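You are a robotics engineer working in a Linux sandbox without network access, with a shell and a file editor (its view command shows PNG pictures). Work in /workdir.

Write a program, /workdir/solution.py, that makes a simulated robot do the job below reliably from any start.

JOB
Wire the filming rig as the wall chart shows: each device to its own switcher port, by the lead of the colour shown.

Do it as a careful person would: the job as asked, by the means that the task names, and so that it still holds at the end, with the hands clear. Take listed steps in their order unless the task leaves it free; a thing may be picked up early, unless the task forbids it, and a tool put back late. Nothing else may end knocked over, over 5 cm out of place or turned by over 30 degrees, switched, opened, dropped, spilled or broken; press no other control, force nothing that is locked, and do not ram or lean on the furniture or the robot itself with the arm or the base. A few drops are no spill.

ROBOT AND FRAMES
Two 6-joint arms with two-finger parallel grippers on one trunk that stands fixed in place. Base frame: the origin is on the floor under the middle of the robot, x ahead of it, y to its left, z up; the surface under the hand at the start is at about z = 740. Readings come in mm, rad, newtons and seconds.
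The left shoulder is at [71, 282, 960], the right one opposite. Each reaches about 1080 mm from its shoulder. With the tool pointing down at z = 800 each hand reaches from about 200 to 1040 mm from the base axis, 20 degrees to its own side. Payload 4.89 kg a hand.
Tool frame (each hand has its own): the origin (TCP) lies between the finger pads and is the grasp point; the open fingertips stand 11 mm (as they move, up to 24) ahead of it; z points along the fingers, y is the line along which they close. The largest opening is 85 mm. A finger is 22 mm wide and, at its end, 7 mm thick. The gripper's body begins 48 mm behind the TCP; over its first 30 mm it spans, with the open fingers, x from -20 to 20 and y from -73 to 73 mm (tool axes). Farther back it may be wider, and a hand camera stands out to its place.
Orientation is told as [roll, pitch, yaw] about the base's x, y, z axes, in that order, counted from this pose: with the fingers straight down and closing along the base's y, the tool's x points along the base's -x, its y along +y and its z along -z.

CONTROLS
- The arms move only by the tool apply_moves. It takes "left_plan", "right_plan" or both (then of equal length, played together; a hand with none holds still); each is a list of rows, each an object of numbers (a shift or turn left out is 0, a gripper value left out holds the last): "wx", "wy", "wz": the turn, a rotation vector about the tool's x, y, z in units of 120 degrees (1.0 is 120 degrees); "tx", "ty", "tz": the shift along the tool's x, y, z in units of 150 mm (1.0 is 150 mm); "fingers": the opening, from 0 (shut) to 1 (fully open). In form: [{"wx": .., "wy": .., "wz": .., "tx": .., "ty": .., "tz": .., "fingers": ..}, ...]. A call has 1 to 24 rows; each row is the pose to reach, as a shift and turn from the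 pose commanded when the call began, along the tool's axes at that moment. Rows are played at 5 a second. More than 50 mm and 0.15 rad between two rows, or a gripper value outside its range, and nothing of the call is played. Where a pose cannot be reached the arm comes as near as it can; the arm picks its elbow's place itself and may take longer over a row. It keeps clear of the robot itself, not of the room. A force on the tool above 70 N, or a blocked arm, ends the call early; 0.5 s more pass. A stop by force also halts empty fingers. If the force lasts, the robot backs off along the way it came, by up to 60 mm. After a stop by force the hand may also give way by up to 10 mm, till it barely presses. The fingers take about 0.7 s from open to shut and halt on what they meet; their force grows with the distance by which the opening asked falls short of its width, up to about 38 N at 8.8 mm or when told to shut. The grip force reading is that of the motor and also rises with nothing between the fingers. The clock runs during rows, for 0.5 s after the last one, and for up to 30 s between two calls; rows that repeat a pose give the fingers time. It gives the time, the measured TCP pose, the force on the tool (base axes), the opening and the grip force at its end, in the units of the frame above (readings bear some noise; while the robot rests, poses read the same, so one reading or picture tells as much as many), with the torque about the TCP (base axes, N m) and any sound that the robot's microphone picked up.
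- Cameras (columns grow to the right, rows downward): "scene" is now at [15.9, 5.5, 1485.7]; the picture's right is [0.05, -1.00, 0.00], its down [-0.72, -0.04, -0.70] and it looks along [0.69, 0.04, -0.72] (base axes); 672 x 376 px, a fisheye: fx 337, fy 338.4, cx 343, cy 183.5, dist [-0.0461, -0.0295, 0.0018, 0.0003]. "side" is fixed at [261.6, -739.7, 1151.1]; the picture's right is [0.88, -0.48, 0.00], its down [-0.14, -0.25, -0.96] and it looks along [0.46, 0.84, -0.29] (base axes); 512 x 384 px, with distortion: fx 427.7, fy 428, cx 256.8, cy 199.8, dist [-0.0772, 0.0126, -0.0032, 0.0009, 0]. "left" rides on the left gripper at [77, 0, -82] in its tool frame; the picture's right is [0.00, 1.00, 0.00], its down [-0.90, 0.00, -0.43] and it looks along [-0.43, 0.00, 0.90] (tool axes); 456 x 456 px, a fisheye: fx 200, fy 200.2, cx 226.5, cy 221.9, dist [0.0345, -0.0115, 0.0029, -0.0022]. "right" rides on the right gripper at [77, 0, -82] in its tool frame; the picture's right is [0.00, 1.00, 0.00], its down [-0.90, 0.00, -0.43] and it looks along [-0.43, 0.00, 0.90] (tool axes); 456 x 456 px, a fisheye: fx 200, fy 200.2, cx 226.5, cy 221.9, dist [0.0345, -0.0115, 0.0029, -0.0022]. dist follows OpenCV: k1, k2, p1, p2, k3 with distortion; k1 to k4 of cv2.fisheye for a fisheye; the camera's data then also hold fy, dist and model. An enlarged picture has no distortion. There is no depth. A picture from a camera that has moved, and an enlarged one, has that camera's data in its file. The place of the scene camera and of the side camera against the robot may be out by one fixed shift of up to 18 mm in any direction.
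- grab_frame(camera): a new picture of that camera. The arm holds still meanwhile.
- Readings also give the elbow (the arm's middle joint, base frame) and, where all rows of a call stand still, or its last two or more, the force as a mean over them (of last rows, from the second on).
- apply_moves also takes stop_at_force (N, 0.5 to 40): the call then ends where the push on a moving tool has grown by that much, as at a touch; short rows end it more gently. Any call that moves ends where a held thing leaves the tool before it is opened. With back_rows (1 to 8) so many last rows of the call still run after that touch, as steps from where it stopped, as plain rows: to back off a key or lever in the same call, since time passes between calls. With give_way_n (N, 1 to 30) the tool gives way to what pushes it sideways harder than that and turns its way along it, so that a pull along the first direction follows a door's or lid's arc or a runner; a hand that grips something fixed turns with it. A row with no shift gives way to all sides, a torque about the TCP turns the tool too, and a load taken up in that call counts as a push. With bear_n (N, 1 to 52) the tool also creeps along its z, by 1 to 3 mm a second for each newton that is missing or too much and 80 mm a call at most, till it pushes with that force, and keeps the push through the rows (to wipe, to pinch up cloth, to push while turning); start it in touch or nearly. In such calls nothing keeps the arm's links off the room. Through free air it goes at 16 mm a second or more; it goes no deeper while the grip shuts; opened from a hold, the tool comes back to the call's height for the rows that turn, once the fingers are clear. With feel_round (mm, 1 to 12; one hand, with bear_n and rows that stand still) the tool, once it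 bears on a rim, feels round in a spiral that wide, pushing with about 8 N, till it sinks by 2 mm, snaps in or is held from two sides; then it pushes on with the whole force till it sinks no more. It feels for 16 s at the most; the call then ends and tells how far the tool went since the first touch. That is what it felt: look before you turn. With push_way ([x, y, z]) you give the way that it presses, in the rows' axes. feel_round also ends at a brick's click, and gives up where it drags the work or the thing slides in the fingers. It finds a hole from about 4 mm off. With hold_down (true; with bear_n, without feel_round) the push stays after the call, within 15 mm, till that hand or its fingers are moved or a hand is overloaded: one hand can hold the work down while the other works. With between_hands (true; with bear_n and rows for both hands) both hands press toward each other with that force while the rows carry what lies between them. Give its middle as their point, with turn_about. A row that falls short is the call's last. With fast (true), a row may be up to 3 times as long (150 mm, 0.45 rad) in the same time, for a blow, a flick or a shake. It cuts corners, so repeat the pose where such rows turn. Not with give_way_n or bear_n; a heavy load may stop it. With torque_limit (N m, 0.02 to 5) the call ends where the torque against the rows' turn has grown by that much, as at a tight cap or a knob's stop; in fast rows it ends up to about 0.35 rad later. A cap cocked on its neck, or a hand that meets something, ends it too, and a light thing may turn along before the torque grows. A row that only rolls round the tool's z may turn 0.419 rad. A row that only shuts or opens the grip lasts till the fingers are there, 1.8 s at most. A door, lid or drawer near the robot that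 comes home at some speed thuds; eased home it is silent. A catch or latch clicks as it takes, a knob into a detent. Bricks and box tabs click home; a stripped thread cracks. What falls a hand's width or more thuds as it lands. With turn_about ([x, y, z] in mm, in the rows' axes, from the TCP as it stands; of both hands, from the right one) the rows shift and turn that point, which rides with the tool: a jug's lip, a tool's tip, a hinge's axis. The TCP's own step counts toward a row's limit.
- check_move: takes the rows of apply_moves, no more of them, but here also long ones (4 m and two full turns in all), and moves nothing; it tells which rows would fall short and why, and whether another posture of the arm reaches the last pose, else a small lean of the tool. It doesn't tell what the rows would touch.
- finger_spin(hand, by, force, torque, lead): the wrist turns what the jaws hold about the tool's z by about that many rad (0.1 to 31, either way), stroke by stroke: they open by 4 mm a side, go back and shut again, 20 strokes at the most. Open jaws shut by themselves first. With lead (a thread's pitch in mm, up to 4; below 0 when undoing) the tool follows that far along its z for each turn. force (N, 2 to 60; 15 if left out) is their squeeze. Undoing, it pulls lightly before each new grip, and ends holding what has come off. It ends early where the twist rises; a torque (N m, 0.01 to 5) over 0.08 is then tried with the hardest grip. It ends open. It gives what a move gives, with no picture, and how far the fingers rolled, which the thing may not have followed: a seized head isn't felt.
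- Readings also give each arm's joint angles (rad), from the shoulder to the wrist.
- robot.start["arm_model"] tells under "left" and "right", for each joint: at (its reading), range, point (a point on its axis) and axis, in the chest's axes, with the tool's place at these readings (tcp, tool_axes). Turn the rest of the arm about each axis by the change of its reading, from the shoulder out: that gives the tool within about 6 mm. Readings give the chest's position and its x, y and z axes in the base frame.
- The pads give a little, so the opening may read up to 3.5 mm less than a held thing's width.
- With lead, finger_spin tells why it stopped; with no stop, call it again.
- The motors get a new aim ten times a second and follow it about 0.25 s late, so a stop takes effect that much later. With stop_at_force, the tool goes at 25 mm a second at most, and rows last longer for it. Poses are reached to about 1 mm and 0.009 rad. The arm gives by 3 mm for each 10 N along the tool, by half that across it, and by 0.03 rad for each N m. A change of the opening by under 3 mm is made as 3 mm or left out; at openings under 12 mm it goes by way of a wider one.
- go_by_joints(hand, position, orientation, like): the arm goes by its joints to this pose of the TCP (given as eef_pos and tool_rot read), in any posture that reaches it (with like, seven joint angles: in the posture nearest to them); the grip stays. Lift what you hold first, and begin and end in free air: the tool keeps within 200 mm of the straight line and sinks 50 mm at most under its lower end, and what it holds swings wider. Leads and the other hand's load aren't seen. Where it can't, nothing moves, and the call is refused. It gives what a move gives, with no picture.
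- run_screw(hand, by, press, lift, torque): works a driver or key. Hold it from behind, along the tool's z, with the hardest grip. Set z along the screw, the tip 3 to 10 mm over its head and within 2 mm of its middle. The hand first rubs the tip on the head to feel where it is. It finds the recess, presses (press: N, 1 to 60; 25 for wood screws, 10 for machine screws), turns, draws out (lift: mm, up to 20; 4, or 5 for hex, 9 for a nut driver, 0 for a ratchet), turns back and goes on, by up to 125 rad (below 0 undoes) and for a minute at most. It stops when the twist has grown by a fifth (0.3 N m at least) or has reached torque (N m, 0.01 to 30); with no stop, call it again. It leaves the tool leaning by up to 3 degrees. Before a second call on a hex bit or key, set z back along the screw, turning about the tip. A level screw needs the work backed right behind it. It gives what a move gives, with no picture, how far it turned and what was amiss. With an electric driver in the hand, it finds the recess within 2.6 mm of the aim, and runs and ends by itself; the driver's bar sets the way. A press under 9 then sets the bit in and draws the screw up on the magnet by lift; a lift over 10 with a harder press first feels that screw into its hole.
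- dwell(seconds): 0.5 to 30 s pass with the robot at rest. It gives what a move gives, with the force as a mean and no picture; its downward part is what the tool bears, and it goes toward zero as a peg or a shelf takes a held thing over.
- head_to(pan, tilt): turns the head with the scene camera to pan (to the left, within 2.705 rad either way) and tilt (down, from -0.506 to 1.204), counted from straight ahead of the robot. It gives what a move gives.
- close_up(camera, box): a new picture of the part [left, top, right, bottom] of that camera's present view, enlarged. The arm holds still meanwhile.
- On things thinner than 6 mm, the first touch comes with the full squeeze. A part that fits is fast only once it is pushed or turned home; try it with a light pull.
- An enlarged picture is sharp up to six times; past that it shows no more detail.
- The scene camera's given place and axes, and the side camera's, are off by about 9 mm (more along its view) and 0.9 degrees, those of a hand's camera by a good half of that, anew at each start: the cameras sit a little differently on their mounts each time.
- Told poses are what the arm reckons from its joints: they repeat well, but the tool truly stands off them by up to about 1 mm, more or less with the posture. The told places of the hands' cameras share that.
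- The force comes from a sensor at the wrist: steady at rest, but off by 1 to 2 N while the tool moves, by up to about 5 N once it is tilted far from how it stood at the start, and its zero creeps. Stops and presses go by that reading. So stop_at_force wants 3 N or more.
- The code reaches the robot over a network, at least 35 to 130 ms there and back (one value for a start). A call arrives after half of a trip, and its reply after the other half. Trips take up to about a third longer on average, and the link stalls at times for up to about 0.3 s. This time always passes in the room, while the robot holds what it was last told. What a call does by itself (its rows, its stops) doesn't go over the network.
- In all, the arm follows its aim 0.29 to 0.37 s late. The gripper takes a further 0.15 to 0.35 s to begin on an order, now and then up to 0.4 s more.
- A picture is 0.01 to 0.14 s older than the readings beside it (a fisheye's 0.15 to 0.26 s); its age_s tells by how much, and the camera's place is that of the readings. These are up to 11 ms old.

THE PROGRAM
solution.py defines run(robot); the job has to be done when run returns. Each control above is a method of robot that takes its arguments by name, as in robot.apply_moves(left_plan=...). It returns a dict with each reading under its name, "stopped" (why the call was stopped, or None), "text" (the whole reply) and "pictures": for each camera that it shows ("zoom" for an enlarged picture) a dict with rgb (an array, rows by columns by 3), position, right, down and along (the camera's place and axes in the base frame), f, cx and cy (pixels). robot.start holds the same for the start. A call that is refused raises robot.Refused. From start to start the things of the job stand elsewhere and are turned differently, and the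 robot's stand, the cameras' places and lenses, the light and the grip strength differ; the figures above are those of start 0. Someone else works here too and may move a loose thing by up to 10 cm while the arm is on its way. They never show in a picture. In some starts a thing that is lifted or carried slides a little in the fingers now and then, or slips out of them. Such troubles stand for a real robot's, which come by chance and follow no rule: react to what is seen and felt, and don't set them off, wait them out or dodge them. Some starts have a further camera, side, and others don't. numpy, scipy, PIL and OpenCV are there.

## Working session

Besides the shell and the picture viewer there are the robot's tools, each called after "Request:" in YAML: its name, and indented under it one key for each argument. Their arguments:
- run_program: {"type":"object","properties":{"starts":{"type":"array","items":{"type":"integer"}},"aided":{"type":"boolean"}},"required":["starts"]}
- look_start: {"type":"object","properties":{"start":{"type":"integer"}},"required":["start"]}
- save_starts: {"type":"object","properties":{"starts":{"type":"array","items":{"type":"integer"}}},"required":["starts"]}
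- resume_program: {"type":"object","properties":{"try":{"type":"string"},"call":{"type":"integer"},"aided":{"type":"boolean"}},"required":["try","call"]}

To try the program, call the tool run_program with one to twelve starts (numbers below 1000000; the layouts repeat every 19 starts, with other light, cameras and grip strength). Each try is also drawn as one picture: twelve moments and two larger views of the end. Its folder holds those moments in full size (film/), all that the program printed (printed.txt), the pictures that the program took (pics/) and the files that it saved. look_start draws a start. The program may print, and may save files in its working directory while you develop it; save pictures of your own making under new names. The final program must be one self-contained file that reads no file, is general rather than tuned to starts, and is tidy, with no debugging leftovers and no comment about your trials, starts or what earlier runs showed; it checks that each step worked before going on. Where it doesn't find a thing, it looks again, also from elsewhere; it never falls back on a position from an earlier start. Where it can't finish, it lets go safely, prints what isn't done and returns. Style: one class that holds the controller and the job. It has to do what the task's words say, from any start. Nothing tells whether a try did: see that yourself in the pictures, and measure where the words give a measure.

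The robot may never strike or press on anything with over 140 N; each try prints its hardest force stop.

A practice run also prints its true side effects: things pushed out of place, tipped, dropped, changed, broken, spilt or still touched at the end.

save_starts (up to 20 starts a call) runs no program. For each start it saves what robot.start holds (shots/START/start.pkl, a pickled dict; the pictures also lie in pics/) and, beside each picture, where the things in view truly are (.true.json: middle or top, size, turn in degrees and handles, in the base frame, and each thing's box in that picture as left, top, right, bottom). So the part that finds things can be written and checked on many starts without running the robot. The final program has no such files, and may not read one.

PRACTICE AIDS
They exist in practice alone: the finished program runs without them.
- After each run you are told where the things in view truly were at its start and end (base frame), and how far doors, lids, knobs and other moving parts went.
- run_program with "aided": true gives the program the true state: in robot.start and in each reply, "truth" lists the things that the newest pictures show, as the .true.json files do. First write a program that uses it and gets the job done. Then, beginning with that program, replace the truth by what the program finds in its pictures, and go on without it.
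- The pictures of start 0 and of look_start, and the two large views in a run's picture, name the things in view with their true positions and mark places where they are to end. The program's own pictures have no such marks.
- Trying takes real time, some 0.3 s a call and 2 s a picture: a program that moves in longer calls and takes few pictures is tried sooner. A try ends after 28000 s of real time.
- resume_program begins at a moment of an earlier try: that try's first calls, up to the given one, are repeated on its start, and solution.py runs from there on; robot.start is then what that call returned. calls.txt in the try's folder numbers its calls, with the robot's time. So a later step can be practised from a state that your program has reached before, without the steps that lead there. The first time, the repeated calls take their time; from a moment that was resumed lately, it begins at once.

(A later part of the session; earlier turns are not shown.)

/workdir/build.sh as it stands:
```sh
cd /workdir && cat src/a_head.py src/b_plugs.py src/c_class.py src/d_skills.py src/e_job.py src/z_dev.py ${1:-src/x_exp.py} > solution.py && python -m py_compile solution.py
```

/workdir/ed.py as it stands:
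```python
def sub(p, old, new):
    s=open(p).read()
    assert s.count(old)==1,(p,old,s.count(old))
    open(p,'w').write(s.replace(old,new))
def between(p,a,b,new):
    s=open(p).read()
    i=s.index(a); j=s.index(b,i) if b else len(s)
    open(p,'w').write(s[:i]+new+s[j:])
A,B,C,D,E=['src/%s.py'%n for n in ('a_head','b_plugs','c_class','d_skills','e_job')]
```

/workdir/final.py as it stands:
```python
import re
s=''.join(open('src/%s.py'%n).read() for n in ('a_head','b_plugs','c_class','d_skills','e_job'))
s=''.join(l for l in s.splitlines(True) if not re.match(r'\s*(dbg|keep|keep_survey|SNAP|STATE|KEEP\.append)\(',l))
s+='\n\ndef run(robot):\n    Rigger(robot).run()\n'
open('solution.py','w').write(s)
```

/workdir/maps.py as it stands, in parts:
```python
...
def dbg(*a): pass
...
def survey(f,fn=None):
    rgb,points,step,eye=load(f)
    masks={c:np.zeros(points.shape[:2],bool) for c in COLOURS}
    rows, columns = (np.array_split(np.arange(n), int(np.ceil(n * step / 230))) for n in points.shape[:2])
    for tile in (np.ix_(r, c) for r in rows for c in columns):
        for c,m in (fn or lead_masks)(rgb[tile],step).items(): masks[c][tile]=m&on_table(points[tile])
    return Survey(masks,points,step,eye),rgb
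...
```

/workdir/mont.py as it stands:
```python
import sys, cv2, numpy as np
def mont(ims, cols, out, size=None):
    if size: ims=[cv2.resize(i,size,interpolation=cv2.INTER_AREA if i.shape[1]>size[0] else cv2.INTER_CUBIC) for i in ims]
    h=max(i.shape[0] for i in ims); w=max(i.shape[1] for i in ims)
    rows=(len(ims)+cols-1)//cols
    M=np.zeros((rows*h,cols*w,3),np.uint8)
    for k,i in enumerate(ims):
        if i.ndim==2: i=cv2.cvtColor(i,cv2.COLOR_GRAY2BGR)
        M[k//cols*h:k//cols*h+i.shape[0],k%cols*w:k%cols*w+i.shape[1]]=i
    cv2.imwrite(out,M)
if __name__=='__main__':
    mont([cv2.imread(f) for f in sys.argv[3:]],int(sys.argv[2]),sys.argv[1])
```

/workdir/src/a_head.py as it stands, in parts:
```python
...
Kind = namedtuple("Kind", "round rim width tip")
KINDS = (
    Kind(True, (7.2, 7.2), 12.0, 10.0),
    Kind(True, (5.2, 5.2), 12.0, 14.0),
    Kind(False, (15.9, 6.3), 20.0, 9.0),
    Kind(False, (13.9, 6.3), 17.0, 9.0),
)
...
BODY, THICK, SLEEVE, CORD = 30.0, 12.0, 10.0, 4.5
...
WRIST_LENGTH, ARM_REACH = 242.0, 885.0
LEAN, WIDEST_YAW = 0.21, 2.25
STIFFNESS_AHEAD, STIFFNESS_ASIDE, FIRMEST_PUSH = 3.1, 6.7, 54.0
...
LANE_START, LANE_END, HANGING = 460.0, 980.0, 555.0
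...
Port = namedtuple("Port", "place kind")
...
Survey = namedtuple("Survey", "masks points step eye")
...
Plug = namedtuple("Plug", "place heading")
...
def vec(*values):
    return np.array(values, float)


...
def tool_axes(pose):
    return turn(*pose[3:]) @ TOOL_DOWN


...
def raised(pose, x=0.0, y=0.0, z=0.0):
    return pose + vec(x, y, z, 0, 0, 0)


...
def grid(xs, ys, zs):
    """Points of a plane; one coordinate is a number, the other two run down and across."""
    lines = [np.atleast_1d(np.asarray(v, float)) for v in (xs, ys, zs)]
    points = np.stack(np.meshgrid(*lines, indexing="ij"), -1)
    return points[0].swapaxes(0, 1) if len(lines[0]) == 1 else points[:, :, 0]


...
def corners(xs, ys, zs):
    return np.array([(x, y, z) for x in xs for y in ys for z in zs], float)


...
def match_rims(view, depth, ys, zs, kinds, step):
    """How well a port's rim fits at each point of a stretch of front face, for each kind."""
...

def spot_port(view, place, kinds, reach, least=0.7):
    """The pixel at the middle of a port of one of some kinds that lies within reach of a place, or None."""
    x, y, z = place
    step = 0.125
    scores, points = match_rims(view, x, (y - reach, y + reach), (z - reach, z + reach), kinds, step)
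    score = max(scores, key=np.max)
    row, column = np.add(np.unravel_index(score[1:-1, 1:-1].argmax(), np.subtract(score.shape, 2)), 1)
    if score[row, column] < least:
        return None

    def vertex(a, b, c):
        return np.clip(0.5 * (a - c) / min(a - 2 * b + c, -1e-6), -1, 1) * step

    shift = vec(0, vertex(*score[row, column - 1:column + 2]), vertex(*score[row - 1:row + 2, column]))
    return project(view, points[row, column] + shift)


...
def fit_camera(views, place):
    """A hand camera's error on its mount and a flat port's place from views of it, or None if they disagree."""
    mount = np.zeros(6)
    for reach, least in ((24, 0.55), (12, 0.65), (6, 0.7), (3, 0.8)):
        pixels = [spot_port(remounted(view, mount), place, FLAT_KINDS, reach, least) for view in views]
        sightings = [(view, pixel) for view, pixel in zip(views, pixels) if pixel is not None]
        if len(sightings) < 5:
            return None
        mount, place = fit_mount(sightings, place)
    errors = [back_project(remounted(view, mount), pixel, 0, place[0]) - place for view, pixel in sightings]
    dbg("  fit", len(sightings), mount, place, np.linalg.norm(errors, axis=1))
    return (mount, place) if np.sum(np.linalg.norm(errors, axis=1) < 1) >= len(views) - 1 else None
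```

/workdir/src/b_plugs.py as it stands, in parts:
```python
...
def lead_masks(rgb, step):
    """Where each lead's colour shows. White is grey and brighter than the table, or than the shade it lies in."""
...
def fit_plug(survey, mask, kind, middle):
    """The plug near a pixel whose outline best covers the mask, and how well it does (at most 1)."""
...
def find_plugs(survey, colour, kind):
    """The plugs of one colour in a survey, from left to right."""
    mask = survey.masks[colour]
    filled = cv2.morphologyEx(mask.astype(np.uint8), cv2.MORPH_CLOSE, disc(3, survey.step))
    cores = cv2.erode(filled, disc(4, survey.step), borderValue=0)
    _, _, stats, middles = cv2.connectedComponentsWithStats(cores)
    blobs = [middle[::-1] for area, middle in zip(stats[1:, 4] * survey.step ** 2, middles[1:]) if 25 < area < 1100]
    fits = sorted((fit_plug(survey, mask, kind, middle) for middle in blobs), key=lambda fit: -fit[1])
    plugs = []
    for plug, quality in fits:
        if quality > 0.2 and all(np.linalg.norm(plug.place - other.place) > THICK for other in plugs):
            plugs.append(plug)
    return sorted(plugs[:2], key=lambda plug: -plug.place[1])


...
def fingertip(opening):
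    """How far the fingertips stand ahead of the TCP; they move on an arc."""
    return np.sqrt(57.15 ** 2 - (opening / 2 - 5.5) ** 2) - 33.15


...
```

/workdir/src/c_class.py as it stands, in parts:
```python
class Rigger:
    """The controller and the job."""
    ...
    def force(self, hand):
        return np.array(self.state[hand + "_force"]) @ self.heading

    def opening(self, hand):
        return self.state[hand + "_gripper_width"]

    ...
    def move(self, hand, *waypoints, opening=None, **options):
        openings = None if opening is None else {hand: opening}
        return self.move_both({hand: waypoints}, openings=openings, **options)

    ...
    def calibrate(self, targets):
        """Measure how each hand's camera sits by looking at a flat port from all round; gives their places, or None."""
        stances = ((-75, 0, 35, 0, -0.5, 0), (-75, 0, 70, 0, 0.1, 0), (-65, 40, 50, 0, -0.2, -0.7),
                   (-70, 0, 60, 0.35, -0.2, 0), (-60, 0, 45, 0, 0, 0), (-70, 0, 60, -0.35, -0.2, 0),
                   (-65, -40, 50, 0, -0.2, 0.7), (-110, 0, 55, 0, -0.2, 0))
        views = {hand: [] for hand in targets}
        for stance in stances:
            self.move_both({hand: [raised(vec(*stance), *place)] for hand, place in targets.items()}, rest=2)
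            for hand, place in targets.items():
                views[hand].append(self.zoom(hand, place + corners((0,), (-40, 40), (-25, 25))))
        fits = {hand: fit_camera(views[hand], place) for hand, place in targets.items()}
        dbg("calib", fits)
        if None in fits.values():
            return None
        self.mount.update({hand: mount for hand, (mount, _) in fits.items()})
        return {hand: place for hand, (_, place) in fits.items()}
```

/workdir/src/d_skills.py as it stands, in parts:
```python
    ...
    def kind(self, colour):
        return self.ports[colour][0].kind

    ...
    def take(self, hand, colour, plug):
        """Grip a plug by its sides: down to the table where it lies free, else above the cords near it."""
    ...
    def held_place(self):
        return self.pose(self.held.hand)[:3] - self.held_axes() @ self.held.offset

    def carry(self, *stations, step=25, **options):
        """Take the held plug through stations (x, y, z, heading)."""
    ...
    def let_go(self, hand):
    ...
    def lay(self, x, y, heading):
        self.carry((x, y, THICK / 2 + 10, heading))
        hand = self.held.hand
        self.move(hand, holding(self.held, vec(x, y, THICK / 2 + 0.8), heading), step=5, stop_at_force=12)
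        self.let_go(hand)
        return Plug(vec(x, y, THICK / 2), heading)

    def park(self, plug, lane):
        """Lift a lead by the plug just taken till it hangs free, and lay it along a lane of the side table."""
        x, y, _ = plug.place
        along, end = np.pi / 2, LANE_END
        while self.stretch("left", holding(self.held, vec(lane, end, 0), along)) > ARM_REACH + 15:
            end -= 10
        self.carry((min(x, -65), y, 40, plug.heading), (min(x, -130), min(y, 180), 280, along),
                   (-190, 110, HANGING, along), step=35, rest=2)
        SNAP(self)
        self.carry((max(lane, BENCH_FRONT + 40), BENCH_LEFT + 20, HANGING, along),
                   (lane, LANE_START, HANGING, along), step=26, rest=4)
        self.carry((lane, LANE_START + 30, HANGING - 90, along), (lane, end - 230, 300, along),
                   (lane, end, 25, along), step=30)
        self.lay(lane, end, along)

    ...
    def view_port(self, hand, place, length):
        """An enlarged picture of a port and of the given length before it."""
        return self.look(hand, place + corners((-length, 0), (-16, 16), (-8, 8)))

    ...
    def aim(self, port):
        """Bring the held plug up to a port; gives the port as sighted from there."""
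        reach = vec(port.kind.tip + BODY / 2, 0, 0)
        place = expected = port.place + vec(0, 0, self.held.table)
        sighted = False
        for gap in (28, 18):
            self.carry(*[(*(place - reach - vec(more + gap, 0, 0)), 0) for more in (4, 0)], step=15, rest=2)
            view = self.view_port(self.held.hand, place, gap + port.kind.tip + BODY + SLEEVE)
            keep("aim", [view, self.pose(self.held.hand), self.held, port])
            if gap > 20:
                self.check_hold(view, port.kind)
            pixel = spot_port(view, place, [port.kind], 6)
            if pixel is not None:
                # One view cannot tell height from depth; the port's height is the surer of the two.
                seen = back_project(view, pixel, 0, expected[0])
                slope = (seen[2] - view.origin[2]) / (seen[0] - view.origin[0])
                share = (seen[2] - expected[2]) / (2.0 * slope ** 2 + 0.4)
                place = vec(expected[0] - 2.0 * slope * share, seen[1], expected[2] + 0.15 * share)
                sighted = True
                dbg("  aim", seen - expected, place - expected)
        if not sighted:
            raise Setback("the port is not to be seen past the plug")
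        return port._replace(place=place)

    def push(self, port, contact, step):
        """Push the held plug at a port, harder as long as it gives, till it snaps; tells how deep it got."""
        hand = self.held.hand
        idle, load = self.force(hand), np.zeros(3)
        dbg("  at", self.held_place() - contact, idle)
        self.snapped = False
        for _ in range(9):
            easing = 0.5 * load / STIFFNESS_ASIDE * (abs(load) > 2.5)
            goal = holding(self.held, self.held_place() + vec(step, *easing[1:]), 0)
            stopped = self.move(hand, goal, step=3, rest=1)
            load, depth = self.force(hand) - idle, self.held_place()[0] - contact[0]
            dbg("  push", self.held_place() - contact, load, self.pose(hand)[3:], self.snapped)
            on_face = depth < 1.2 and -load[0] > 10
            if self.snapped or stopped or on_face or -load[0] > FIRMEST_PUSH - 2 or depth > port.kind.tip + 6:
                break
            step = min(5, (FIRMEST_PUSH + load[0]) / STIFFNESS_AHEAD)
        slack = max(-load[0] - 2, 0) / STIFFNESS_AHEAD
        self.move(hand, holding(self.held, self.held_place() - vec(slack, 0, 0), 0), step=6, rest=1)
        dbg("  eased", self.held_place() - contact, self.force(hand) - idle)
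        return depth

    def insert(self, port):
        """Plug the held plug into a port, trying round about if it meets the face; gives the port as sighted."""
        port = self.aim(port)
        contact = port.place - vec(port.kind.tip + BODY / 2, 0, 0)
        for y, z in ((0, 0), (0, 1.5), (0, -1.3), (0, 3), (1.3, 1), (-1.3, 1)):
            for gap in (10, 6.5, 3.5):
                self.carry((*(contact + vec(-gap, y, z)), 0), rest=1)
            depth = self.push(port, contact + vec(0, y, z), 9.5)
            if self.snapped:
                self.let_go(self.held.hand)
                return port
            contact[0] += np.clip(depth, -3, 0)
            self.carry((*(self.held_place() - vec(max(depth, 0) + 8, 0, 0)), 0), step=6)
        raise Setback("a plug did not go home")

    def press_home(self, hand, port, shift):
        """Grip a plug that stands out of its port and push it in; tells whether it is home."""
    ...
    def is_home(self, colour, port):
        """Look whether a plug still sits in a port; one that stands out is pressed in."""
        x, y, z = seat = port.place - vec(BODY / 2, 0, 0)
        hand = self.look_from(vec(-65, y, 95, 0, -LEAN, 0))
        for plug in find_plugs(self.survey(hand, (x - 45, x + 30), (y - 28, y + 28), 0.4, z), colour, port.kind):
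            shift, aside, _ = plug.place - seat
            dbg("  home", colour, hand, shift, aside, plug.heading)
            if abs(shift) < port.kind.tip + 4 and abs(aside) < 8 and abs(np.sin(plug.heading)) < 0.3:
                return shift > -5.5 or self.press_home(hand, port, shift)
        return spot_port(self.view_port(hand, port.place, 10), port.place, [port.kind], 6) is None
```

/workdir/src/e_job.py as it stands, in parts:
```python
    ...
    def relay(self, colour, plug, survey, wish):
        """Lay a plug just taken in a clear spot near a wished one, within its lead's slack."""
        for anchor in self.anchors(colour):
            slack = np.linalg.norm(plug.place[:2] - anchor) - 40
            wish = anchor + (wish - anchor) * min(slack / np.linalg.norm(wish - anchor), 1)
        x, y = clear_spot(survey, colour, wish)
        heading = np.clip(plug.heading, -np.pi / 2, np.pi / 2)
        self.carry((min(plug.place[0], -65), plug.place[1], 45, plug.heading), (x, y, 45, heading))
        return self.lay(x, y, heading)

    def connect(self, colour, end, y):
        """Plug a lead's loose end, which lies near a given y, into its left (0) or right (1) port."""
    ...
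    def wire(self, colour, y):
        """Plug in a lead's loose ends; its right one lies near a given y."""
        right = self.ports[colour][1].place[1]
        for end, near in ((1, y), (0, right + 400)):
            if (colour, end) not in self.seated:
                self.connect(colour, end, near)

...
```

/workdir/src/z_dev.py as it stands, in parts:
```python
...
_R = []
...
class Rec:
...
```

View /workdir/v/m.png

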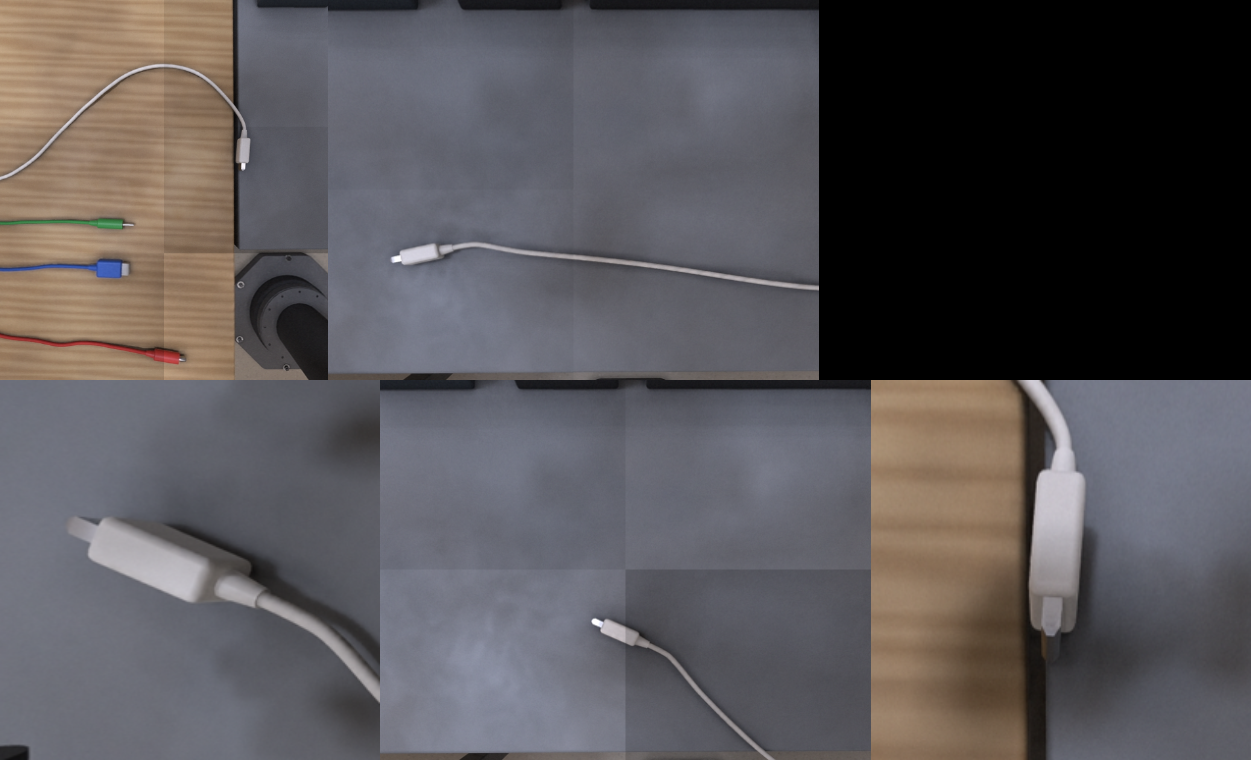

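```bash
cd /workdir && cat maps.py; cat > edgetest.py <<'E'
import sys, pickle, numpy as np, cv2, solution as S
def load(run,n):
    c,shape,step,eye=pickle.load(open('%s/keep/%s_survey.pkl'%(run,n),'rb'))
    c=np.array(c); rgb=cv2.imread('%s/keep/%s_raw.png'%(run,n))[::-1,::-1,::-1].copy()
    pts=S.grid(c[0]+np.arange(shape[0])*step,c[1]+np.arange(shape[1])*step,c[2])
    return S.Survey(S.lead_masks(rgb,step),pts,step,np.array(eye)),rgb
if __name__=='__main__':
  for n in '212 214 225 236 301 303 315 321 324 335 341 344 355 361 364 375'.split():
    s,rgb=load('runs/015_start50',n)
    print(n,s.step,[(p.place[:2].round(1).tolist(),round(np.degrees(p.heading))) for p in S.find_plugs(s,'white',S.KINDS[3])], 'eye',s.eye.round())
E
python edgetest.py
```

```text
import glob,pickle,cv2,numpy as np
exec(open('src/a_head.py').read()+open('src/b_plugs.py').read())
def dbg(*a): pass
def load(f):
    p0,shape,step,eye=pickle.load(open(f.replace('_raw.png','_survey.pkl'),'rb'))
    rgb=np.ascontiguousarray(cv2.imread(f)[::-1,::-1,::-1])
    pts=grid(p0[0]+step*np.arange(shape[0]),p0[1]+step*np.arange(shape[1]),p0[2])
    return rgb,pts,step,eye
def survey(f,fn=None):
    rgb,points,step,eye=load(f)
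    masks={c:np.zeros(points.shape[:2],bool) for c in COLOURS}
    rows, columns = (np.array_split(np.arange(n), int(np.ceil(n * step / 230))) for n in points.shape[:2])
    for tile in (np.ix_(r, c) for r in rows for c in columns):
        for c,m in (fn or lead_masks)(rgb[tile],step).items(): masks[c][tile]=m&on_table(points[tile])
    return Survey(masks,points,step,eye),rgb
def draw(sv,rgb):
    im=rgb[...,::-1].copy()
    for k,m in sv.masks.items():
        cv2.drawContours(im,cv2.findContours(m.astype(np.uint8),cv2.RETR_LIST,cv2.CHAIN_APPROX_NONE)[0],-1,(255,0,255) if k=='white' else (255,255,0),1)
    return im[::-1,::-1].copy()
212 0.8 [([-463.3, 291.9], 39), ([-319.7, 250.0], -117)] eye [-206.  460.  318.]
214 0.4 [([-174.2, 362.6], -180)] eye [-282.  366.  138.]
225 0.4 [([-199.5, 54.0], -91)] eye [-195.  169.  141.]
236 0.4 [([-199.6, -66.6], -93)] eye [-198.   45.  144.]
301 0.8 [([-200.8, 254.8], 98)] eye [-206.  130.  320.]
303 0.4 [([-202.2, 254.1], 102)] eye [-186.  154.  137.]
315 0.4 [] eye [-204.   23.  145.]
321 0.8 [([-200.2, 138.6], 66)] eye [-208.  133.  321.]
324 0.4 [([-198.9, 138.9], 65)] eye [-244.   38.  145.]
335 0.4 [] eye [-247.  -81.  144.]
341 0.8 [([-198.0, 21.0], 47)] eye [-209.   18.  319.]
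344 0.4 [([-196.7, 21.7], 49)] eye [-275.  -60.  144.]
355 0.4 [] eye [-271. -125.  144.]
361 0.8 [([-197.3, -42.9], 35)] eye [-208.  -44.  319.]
364 0.4 [([-195.3, -42.4], 37)] eye [-291. -104.  143.]
375 0.4 [([-196.2, -41.1], 34)] eye [-284. -109.  143.]
```

```bash
cd /workdir && python - <<'E'
import cv2,glob
from mont import mont
import edgetest as T, solution as S, numpy as np
mont([cv2.imread('runs/015_start50/keep/%s_map.png'%n) for n in ('303','315','335','355','344','364')],3,'v/m.png',(400,400))
o=S.fit_plug
def f(*a):
    r=o(*a); print('   ',r); return r
S.fit_plug=f
for n in ('303','315','335','355','344'):
    s,rgb=T.load('runs/015_start50',n); print(n); S.find_plugs(s,'white',S.KINDS[3])
E
```

```text
303
    (Plug(place=array([-202.166,  254.11 ,    6.   ]), heading=np.float64(1.7827214337784936)), np.float64(0.3079617785162806))
315
    (Plug(place=array([-202.128,  142.425,    6.   ]), heading=np.float64(1.2821869730943662)), np.float64(0.01627701303662636))
335
    (Plug(place=array([-197.728,   26.107,    6.   ]), heading=np.float64(0.9697351586203409)), np.float64(0.08259128086624407))
355
    (Plug(place=array([-197.241,  -40.718,    6.   ]), heading=np.float64(0.7238388755820351)), np.float64(0.1215973195192095))
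344
    (Plug(place=array([-196.654,   21.713,    6.   ]), heading=np.float64(0.8528457608076394)), np.float64(0.21940967465045172))
```

View /workdir/v/m.png

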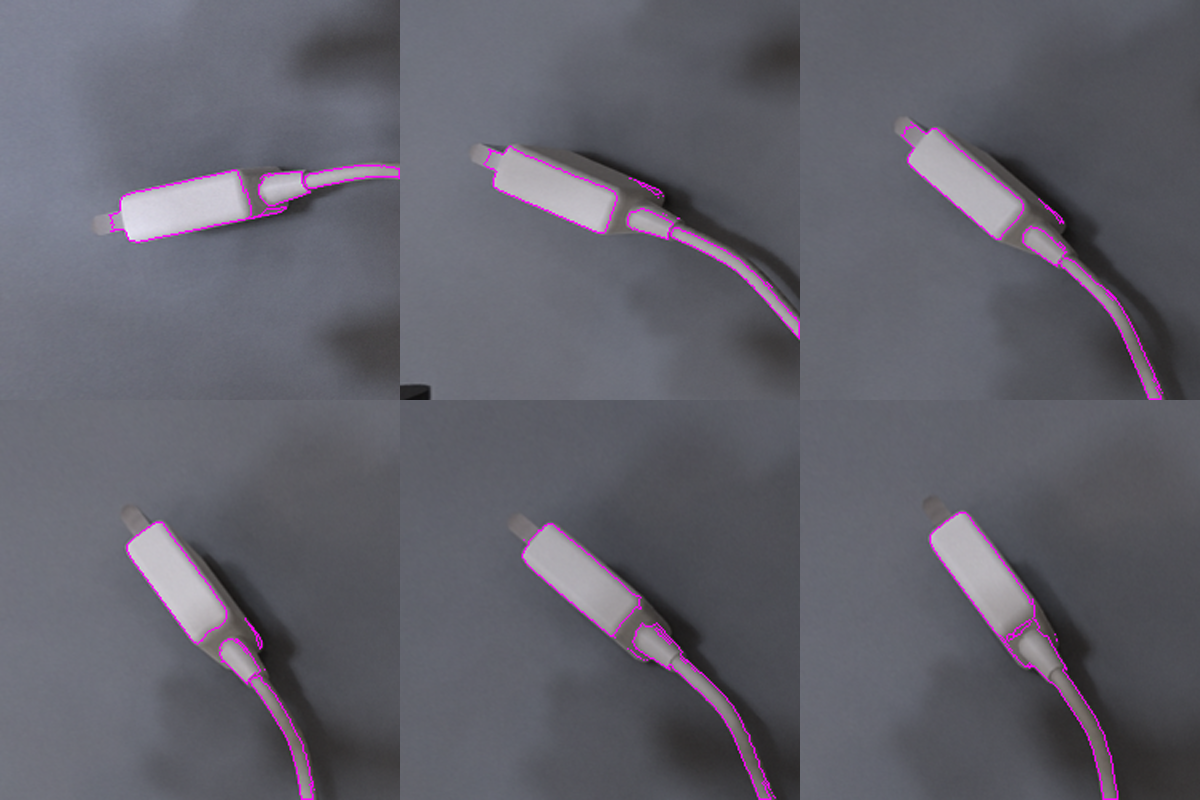

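```bash
cd /workdir && cp -r src src_015 && python - <<'E'
from ed import *
# on-edge plugs
sub(B,'''    fits = sorted((fit_plug(survey, mask, kind, middle) for middle in blobs), key=lambda fit: -fit[1])
    plugs = []
    for plug, quality in fits:
''','''
    def fit_blob(middle):
        plug, quality = fit_plug(survey, mask, kind, middle)
        if quality > 0.2 or kind.round:
            return plug, quality
        on_edge, quality = fit_plug(survey, mask, kind._replace(width=THICK), middle)
        return on_edge, min(quality - 0.1, 0.21)

    plugs = []
    for plug, quality in sorted(map(fit_blob, blobs), key=lambda fit: -fit[1]):
''')
sub(A,"LEAN, WIDEST_YAW = 0.21, 2.25","LEAN, TIPPING, WIDEST_YAW = 0.21, 0.95, 2.25")
sub(D,'''    def park(self, plug, lane):''','''    def tip_over(self, x, y, heading):
        """Lay down a flat plug that stood on its edge, rolled so far that it falls on its broad side."""
        self.carry((x, y, 30, heading))
        hand = self.held.hand
        pose = self.pose(hand)
        pose[3] = -np.copysign(TIPPING, pose[5])
        pose[:3] = vec(x, y, 18) - fingertip(THICK) * tool_axes(pose)[:, 2]
        self.move(hand, raised(pose, z=15))
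        self.move(hand, pose, step=5, stop_at_force=12)
        dbg("  tipped", self.pose(hand) - pose, self.force(hand))
        self.let_go(hand)
        return Plug(vec(x, y, THICK / 2), heading)

    def park(self, plug, lane):''')
sub(E,'''        return self.lay(x, y, heading)

    def connect''','''        on_edge = not self.kind(colour).round and abs(self.opening(self.held.hand) - THICK) < 2
        return self.tip_over(x, y, heading) if on_edge else self.lay(x, y, heading)

    def connect''')
# calibration stances
sub(C,'''(-65, -40, 50, 0, -0.2, 0.7), (-110, 0, 55, 0, -0.2, 0))''','''(-65, -40, 50, 0, -0.2, 0.7), (-85, -100, 55, 0, -0.2, 0), (-110, 0, 55, 0, -0.2, 0),
                   (-85, 100, 55, 0, -0.2, 0))''')
# wider sideways search while aiming
sub(A,'''def spot_port(view, place, kinds, reach, least=0.7):
    """The pixel at the middle of a port of one of some kinds that lies within reach of a place, or None."""
    x, y, z = place
    step = 0.125
    scores, points = match_rims(view, x, (y - reach, y + reach), (z - reach, z + reach), kinds, step)
''','''def spot_port(view, place, kinds, reach=(13, 6), least=0.7):
    """The pixel at the middle of a port that lies within reach (aside, up or down) of a place, or None."""
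    (x, y, z), (aside, up) = place, reach
    step = 0.125
    scores, points = match_rims(view, x, (y - aside, y + aside), (z - up, z + up), kinds, step)
''')
sub(A,"FLAT_KINDS, reach, least)","FLAT_KINDS, (reach, reach), least)")
sub(D,"spot_port(view, place, [port.kind], 6)","spot_port(view, place, [port.kind])")
sub(D,"port.place, [port.kind], 6)","port.place, [port.kind])")
sub(D,"corners((-length, 0), (-16, 16), (-8, 8))","corners((-length, 0), (-21, 21), (-8, 8))")
# a plug that gave way without a snap has slid in the fingers
sub(D,"depth > port.kind.tip + 6:","depth > port.kind.tip + 4:")
sub(D,'''            self.carry((*(self.held_place() - vec(max(depth, 0) + 8, 0, 0)), 0), step=6)
''','''            self.carry((*(self.held_place() - vec(max(depth, 0) + 8, 0, 0)), 0), step=6)
            if depth > port.kind.tip + 4:
                break
''')
E
cat > src/x_res.py <<'E'

def restore(g, path):
    st = pickle.load(open(path, 'rb'))
    st['ports'] = {c: [Port(np.array(p[0]), Kind(p[1][0], tuple(p[1][1]), p[1][2], p[1][3])) for p in v] for c, v in st['ports'].items()}
    st['seated'] = set(st['seated'])
    vars(g).update(st)
def run(robot):
    r = Rec(robot)
    g = Rigger.__new__(Rigger); g.robot = r; g.state = r.start
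    restore(g, '/workdir/runs/015_start50/keep/204_state.pkl')
    g.wire('white', LANE_START)
    dbg(g.seated)
E
sh build.sh src/x_res.py; python edgetest.py; python - <<'E'
import glob, importlib.util, numpy as np, time
import maps
old={}; exec(open('src_015/a_head.py').read()+open('src_015/b_plugs.py').read(),old)
fs=sorted(glob.glob('runs/015_start4[3-8]/keep/*_raw.png')+glob.glob('runs/014*/keep/*_raw.png'))
print(len(fs)); n=0;t=time.time()
for f in fs[::2]:
    sv,rgb=maps.survey(f)
    for c,k in (('white',3),('blue',2),('yellow',2)):
        a=old['find_plugs'](sv,c,maps.KINDS[k]); b=maps.find_plugs(sv,c,maps.KINDS[k]); n+=len(a)
        if len(a)!=len(b) or any(np.abs(p.place-q.place).max()>0.01 for p,q in zip(a,b)): print(f,c,[p.place[:2].round() for p in a],[p.place[:2].round() for p in b])
print(n,time.time()-t)
E
```

```text
212 0.8 [([-463.3, 291.9], 39), ([-319.7, 250.0], -117)] eye [-206.  460.  318.]
214 0.4 [([-174.2, 362.6], -180)] eye [-282.  366.  138.]
225 0.4 [([-199.5, 54.0], -91)] eye [-195.  169.  141.]
236 0.4 [([-199.6, -66.6], -93)] eye [-198.   45.  144.]
301 0.8 [([-200.8, 254.8], 98)] eye [-206.  130.  320.]
303 0.4 [([-202.2, 254.1], 102)] eye [-186.  154.  137.]
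315 0.4 [([-200.7, 142.4], 71)] eye [-204.   23.  145.]
321 0.8 [([-200.2, 138.6], 66)] eye [-208.  133.  321.]
324 0.4 [([-198.9, 138.9], 65)] eye [-244.   38.  145.]
335 0.4 [([-196.2, 25.6], 52)] eye [-247.  -81.  144.]
341 0.8 [([-198.0, 21.0], 47)] eye [-209.   18.  319.]
344 0.4 [([-196.7, 21.7], 49)] eye [-275.  -60.  144.]
355 0.4 [([-196.2, -41.9], 38)] eye [-271. -125.  144.]
361 0.8 [([-197.3, -42.9], 35)] eye [-208.  -44.  319.]
364 0.4 [([-195.3, -42.4], 37)] eye [-291. -104.  143.]
375 0.4 [([-196.2, -41.1], 34)] eye [-284. -109.  143.]
532
runs/014_start40/keep/409_raw.png white [] [array([-384.,  372.])]
274 48.130210161209106
```

```bash
cd /workdir && python - <<'E'
import maps, numpy as np
o=maps.fit_plug
def f(s,m,k,mid):
    r=o(s,m,k,mid); print('   ',k.width,r[0].place.round(),round(r[1],2)); return r
maps.fit_plug=f
for p in ['runs/014_start40/keep/409']+['runs/015_start50/keep/'+n for n in ('212','301','315','335','355','321','341','361')]:
    sv,rgb=maps.survey(p+'_raw.png'); print(p); maps.find_plugs(sv,'white',maps.KINDS[3])
E
```

```text
runs/014_start40/keep/409
    17.0 [-384.  375.    6.] 0.04
    12.0 [-384.  372.    6.] 0.32
runs/015_start50/keep/212
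    17.0 [-179.  363.    6.] 0.39
runs/015_start50/keep/301
    17.0 [-201.  255.    6.] 0.26
runs/015_start50/keep/315
    17.0 [-202.  142.    6.] 0.02
    12.0 [-201.  142.    6.] 0.3
runs/015_start50/keep/335
    17.0 [-198.   26.    6.] 0.08
    12.0 [-196.   26.    6.] 0.4
runs/015_start50/keep/355
    17.0 [-197.  -41.    6.] 0.12
    12.0 [-196.  -42.    6.] 0.45
runs/015_start50/keep/321
    17.0 [-200.  139.    6.] 0.32
runs/015_start50/keep/341
    17.0 [-198.   21.    6.] 0.37
runs/015_start50/keep/361
    17.0 [-197.  -44.    6.] 0.36
```

Request:
resume_program:
  try: "015_start50"
  call: 204

```text
start 50: the program ran to its end; ended at 593 s after 197 calls; force stops 0; side effects: none; picture: runs/016_start50/film.png
truly, at the start (base frame, mm): red lead middle [711.0, -28.0, 743.0]; red plug middle [696.0, 234.0, 746.0], turned 3.0 degrees; red plug middle [727.0, -290.0, 746.0], turned -177.0 degrees; blue lead middle [674.0, -112.0, 743.0]; blue plug middle [684.0, 115.0, 746.0], turned -3.0 degrees; blue plug middle [663.0, -339.0, 746.0], turned 177.0 degrees; green lead middle [503.0, -42.0, 743.0]; green plug middle [503.0, 188.0, 746.0], turned 0.0 degrees; green plug middle [503.0, -272.0, 746.0], turned 180.0 degrees; white lead middle [625.0, -41.0, 743.0]; white plug middle [628.0, 221.0, 746.0], turned -1.0 degrees; white plug middle [622.0, -304.0, 746.0], turned 179.0 degrees; yellow lead middle [551.0, -50.0, 743.0]; yellow plug middle [546.0, 213.0, 746.0], turned 1.0 degrees; yellow plug middle [556.0, -312.0, 746.0], turned -179.0 degrees
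truly, at the end (base frame, mm): red lead middle [360.0, 747.0, 743.0]; red plug middle [378.0, 1007.0, 748.0], turned -2.0 degrees; red plug middle [329.0, 486.0, 746.0], turned 170.0 degrees; blue lead middle [439.0, 782.0, 743.0]; blue plug middle [440.0, 1008.0, 748.0], turned 0.0 degrees; blue plug middle [436.0, 554.0, 746.0], turned 177.0 degrees; green lead middle [496.0, 780.0, 743.0]; green plug middle [498.0, 1010.0, 747.0], turned 0.0 degrees; green plug middle [490.0, 551.0, 746.0], turned 177.0 degrees; white lead middle [480.0, -143.0, 741.0]; white plug middle [585.0, -19.0, 748.0], turned 111.0 degrees; white plug middle [614.0, -304.0, 749.0], turned -54.0 degrees; yellow lead middle [620.0, -210.0, 752.0]; yellow plug middle [739.0, -60.0, 772.0], turned -90.0 degrees; yellow plug middle [739.0, -352.0, 771.0], turned -91.0 degrees; socket rail leaflet middle [810.0, -16.0, 483.0], turned -180.0 degrees
Setback: the white plug is not where it was seen.
Setback: the white plug is not where it was seen.
```

```bash
cd /workdir && cut -c1-170 runs/016_start50/dbg.txt; ls runs/016_start50/keep | grep raw | tr '\n' ' '
```

```text
[12 294s]   take white left [-174.426  362.636    6.   ] -179.937 1 5 False short -0.021 [-0.398 -0.302  0.4  ]
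[13 295s]   grip 12.1 [-1.518 -0.    22.4  ] [-1.     0.    22.421] 0.0 [-1.098 -0.406  0.2  ]
[17 303s]   tipped [ 0.03   0.461 -0.259  0.004  0.002 -0.002] [ 1.207 -1.294 -1.   ]
[24 319s]   take white right [-194.765   51.789    6.   ] -98.256 1 5 True short 1.985 [-0.597 -0.603  5.9  ]
[26 322s]   grip 12.1 [-5.955  0.    20.115] [-5.987  0.    20.089] -0.015 [0.996 0.805 1.2  ]
[30 328s]   tipped [ 0.017  0.619 -0.75   0.001  0.002 -0.   ] [ 2.893  1.415 -1.5  ]
[36 338s]   take white right [-188.903  -69.408    6.   ] -92.346 1 5 True short 2.085 [-1.098 -0.406  5.6  ]
[38 340s]   grip 12.1 [-6.086 -0.    20.115] [-5.987  0.    20.089] 0.085 [0.897 0.505 0.9  ]
[42 347s]   tipped [-0.429  0.175  0.53   0.003  0.002 -0.002] [ 2.693  1.314 -2.1  ]
[48 356s]   take white right [-186.499 -195.633    6.   ] -93.827 1 4 False short -0.521 [-0.199 -0.101  0.7  ]
[49 357s]   grip 12.1 [-0.942 -0.    21.9  ] [-1.     0.    22.421] 0.0 [ 0.001 -0.1    0.7  ]
[53 363s]   tipped [ 0.29  -0.558 -0.459  0.003 -0.002 -0.003] [ 1.995  0.91  -1.7  ]
[59 372s]   take white right [-177.582 -268.393    6.   ] -93.694 1 4 False short -0.221 [0.097 0.6   0.9  ]
[60 374s]   grip 12.1 [-1.055  0.    22.1  ] [-1.     0.    22.421] 0.0 [-0.003  0.6    1.4  ]
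[64 380s]   tipped [ 0.271 -0.03  -0.259  0.001 -0.002  0.006] [ 2.397  0.612 -1.5  ]
[70 388s]   take white right [-170.867 -271.383    6.   ] -91.882 1 4 False short -0.521 [-0.2    0.099  0.7  ]
[71 390s]   grip 12.1 [-1.349 -0.    21.9  ] [-1.     0.    22.421] 0.0 [0.097 0.6   0.8  ]
[75 396s]   tipped [ 0.052  0.647 -0.559 -0.     0.001  0.   ] [ 2.198  0.311 -2.   ]
[81 405s]   take white right [-164.666 -270.868    6.   ] -91.325 1 4 False short 0.079 [0.396 0.802 0.8  ]
[82 406s]   grip 12.1 [-1.391  0.    22.5  ] [-1.     0.    22.421] 0.0 [0.197 0.601 0.8  ]
[86 412s]   tipped [ 0.256 -0.21  -0.659  0.001 -0.003 -0.   ] [ 2.495  0.913 -1.9  ]
[92 420s]   take white right [-159.698 -271.275    6.   ] -92.701 1 5 True short 2.085 [-0.997 -0.605  5.7  ]
[94 423s]   grip 12.1 [-5.7   -0.    20.015] [-5.987  0.    20.089] 0.085 [0.198 0.401 0.7  ]
[98 428s]   tipped [-0.334 -0.123 -0.75   0.003 -0.002 -0.   ] [ 2.793  1.414 -1.6  ]
[110 449s]   take white left [-194.61   252.217    6.   ] 101.832 1 5 True short 2.085 [-1.699 -0.109  6.6  ]
[112 451s]   grip 12.1 [-5.794  0.    20.215] [-5.987  0.    20.089] 0.085 [-0.397 -0.602  0.2  ]
[116 458s]   tipped [ 0.183 -0.357 -0.667  0.006 -0.002 -0.005] [ 0.903 -0.695 -0.6  ]
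[121 471s] SETBACK the white plug is not where it was seen
[132 494s]   take white right [-185.564  130.915    6.   ] 60.942 1 5 True short 1.885 [-0.997 -0.605  4.6  ]
[134 496s]   grip 12.1 [-6.375 -0.    20.215] [-5.987  0.    20.089] -0.115 [-0.597 -0.503  0.6  ]
[138 503s]   tipped [-0.41   0.068  0.242 -0.003  0.002  0.004] [ 3.191  1.816 -1.3  ]
[142 508s] SETBACK the white plug is not where it was seen
[153 531s]   take white right [-178.623    4.286    6.   ] 34.308 1 5 True short 2.085 [-0.991 -1.705  5.3  ]
[155 534s]   grip 12.1 [-5.971 -0.    20.615] [-5.987  0.    20.089] 0.085 [-0.301  0.198  0.4  ]
[159 539s]   tipped [-0.034  0.098 -0.15   0.001  0.005 -0.005] [ 4.087  2.621 -0.5  ]
[165 548s]   take white right [-174.431  -49.625    6.   ] 19.722 1 5 True short 2.185 [-1.297 -0.607  5.6  ]
[167 551s]   grip 12.1 [-6.424  0.    20.015] [-5.987  0.    20.089] 0.185 [-0.001  0.1    0.2  ]
[171 556s]   tipped [ 0.244  0.518 -0.05   0.006 -0.002  0.002] [ 3.789  2.119 -0.2  ]
[177 565s]   take white right [-172.263  -47.986    6.   ] 14.205 1 5 True short 2.185 [-0.9   -0.005  4.2  ]
[179 568s]   grip 12.1 [-5.447 -0.    20.615] [-5.987  0.    20.089] 0.185 [ 0.302 -0.298  0.3  ]
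[183 573s]   tipped [ 0.133 -0.373 -0.25  -0.002 -0.004 -0.004] [3.49  2.018 0.3  ]
[189 583s]   take white right [-169.933  -45.305    6.   ] 14.486 1 5 True short 2.085 [-0.497 -0.503  5.1  ]
[191 585s]   grip 12.1 [-5.7   -0.    20.415] [-5.987  0.    20.089] 0.085 [0.198 0.401 0.7  ]
[195 590s]   tipped [ 0.186 -0.264  0.162 -0.001 -0.001 -0.003] [3.887 2.52  0.4  ]
[197 593s] {('yellow', 0), ('yellow', 1)}
008_raw.png 010_raw.png 022_raw.png 034_raw.png 046_raw.png 057_raw.png 068_raw.png 079_raw.png 090_raw.png 106_raw.png 108_raw.png 121_raw.png 127_raw.png 130_raw.png 142_raw.png 148_raw.png 151_raw.png 163_raw.png 175_raw.png 187_raw.png 
```

View /workdir/runs/016_start50/film.png

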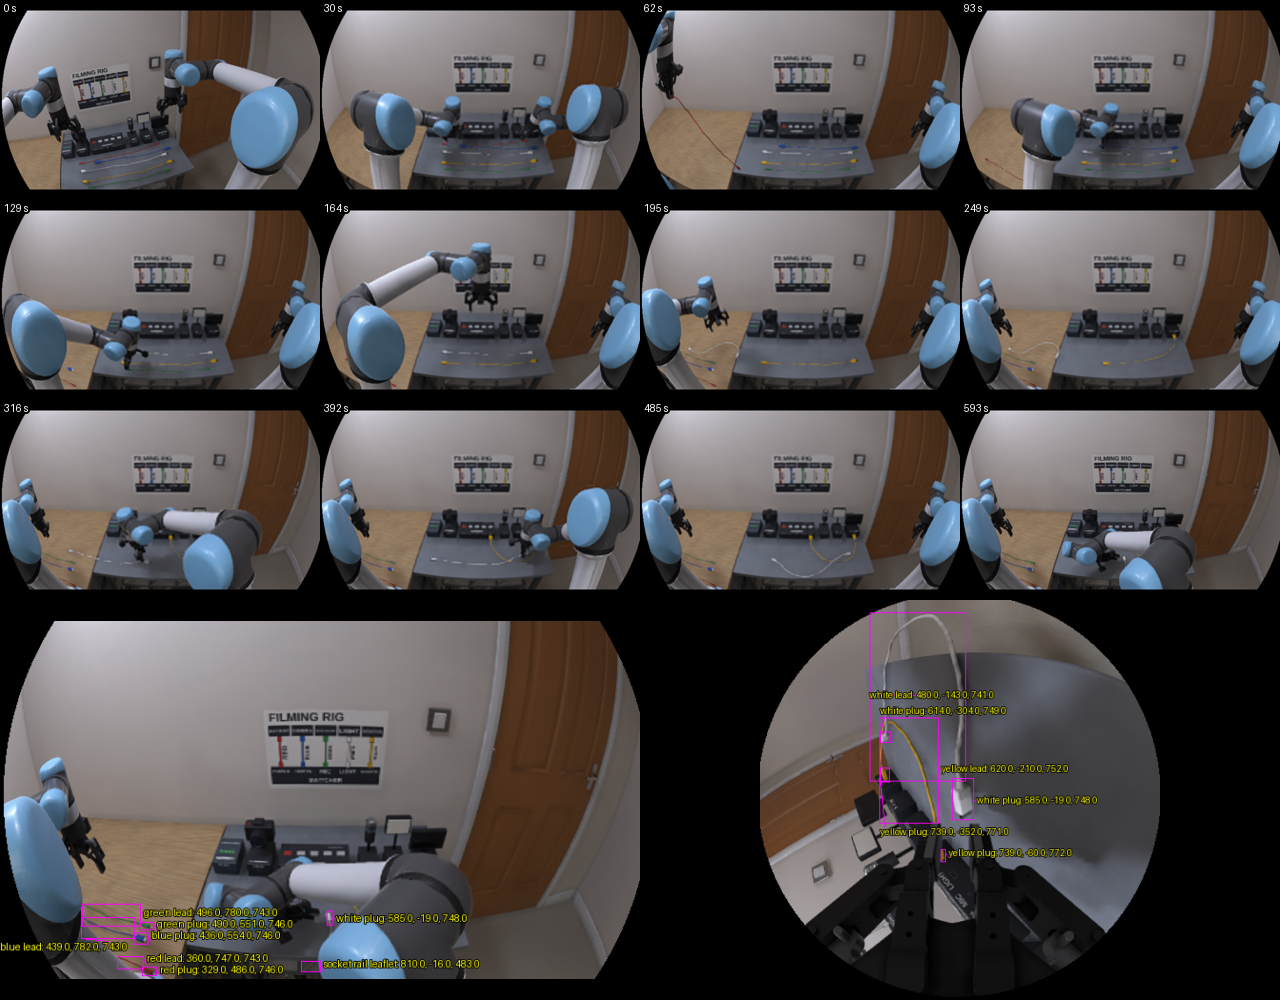

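```bash
cd /workdir && python - <<'E'
from ed import *
between(D,"    def tip_over(self, x, y, heading):","    def park(self, plug, lane):",'''    def tip_over(self, x, y, heading):
        """Lay a flat plug that stood on its edge on its broad side; rolling it far over turns its whole lead."""
        hand, side = self.held.hand, np.copysign(1, heading)
        self.carry((x, y, 60, side * np.pi / 2))
        upright = self.pose(hand)

        def rolled(back, height, roll):
            pose = np.r_[0, 0, 0, -np.copysign(roll, upright[5]), upright[4:]]
            return raised(pose, *(vec(x, y - side * back, height) - fingertip(THICK) * tool_axes(pose)[:, 2]))

        self.move(hand, rolled(60, 160, TIPPING), rolled(60, 160, 1.75), rest=3)
        WATCH(self, "over", rolled(60, 160, 1.75), hand)
        self.move(hand, rolled(60, 160, TIPPING), rolled(0, 33, TIPPING))
        self.move(hand, rolled(0, 18, TIPPING), step=5, stop_at_force=12)
        WATCH(self, "down", rolled(0, 18, TIPPING), hand)
        self.let_go(hand)
        WATCH(self, "free", rolled(0, 18, TIPPING), hand)
        return Plug(vec(x, y, THICK / 2), side * np.pi / 2)

''')
open('src/z_dev.py','a').write('''def WATCH(g, tag, pose, hand):
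    r = g.robot.grab_frame(camera="scene")
    cv2.imwrite("keep/%03d_%s.png" % (_R[0].n, tag), r["pictures"]["scene"]["rgb"][..., ::-1])
    t = r.get("truth") or []
    dbg("  watch", tag, g.pose(hand) - pose, g.force(hand), [o for o in t if "white plug" in str(o)] if tag != "x" else "")
''')
E
sed -i 's/dbg|keep|keep_survey|SNAP|STATE/dbg|keep|keep_survey|SNAP|WATCH|STATE/' final.py
python - <<'E'
p='/workdir/src/x_res.py'
s=open(p).read()
s=s.replace("    g.wire('white', LANE_START)\n","""    left = [5]; take = g.take
    def limited(*a):
        left[0] -= 1
        if left[0] < 0: raise KeyboardInterrupt
        return take(*a)
    g.take = limited
    try: g.wire('white', LANE_START)
    except KeyboardInterrupt: pass
""")
open(p,'w').write(s)
E
sh build.sh src/x_res.py && echo built
```

```text
built
```

Request:
resume_program:
  try: "015_start50"
  call: 204
  aided: true

```text
start 50: the program ran to its end; ended at 390 s after 71 calls; force stops 0; side effects: none; picture: runs/017_start50/film.png
truly, at the start (base frame, mm): red lead middle [711.0, -28.0, 743.0]; red plug middle [696.0, 234.0, 746.0], turned 3.0 degrees; red plug middle [727.0, -290.0, 746.0], turned -177.0 degrees; blue lead middle [674.0, -112.0, 743.0]; blue plug middle [684.0, 115.0, 746.0], turned -3.0 degrees; blue plug middle [663.0, -339.0, 746.0], turned 177.0 degrees; green lead middle [503.0, -42.0, 743.0]; green plug middle [503.0, 188.0, 746.0], turned 0.0 degrees; green plug middle [503.0, -272.0, 746.0], turned 180.0 degrees; white lead middle [625.0, -41.0, 743.0]; white plug middle [628.0, 221.0, 746.0], turned -1.0 degrees; white plug middle [622.0, -304.0, 746.0], turned 179.0 degrees; yellow lead middle [551.0, -50.0, 743.0]; yellow plug middle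 [546.0, 213.0, 746.0], turned 1.0 degrees; yellow plug middle [556.0, -312.0, 746.0], turned -179.0 degrees
truly, at the end (base frame, mm): red lead middle [360.0, 747.0, 743.0]; red plug middle [378.0, 1007.0, 748.0], turned -2.0 degrees; red plug middle [329.0, 486.0, 746.0], turned 170.0 degrees; blue lead middle [439.0, 782.0, 743.0]; blue plug middle [440.0, 1008.0, 748.0], turned 0.0 degrees; blue plug middle [436.0, 554.0, 746.0], turned 177.0 degrees; green lead middle [496.0, 780.0, 743.0]; green plug middle [498.0, 1010.0, 747.0], turned 0.0 degrees; green plug middle [490.0, 551.0, 746.0], turned 177.0 degrees; white lead middle [610.0, -123.0, 750.0]; white plug middle [739.0, -16.0, 772.0], turned -90.0 degrees; white plug middle [739.0, -242.0, 772.0], turned -91.0 degrees; yellow lead middle [619.0, -210.0, 752.0]; yellow plug middle [739.0, -60.0, 771.0], turned -90.0 degrees; yellow plug middle [739.0, -352.0, 771.0], turned -91.0 degrees; socket rail leaflet middle [810.0, -16.0, 483.0], turned -180.0 degrees
```

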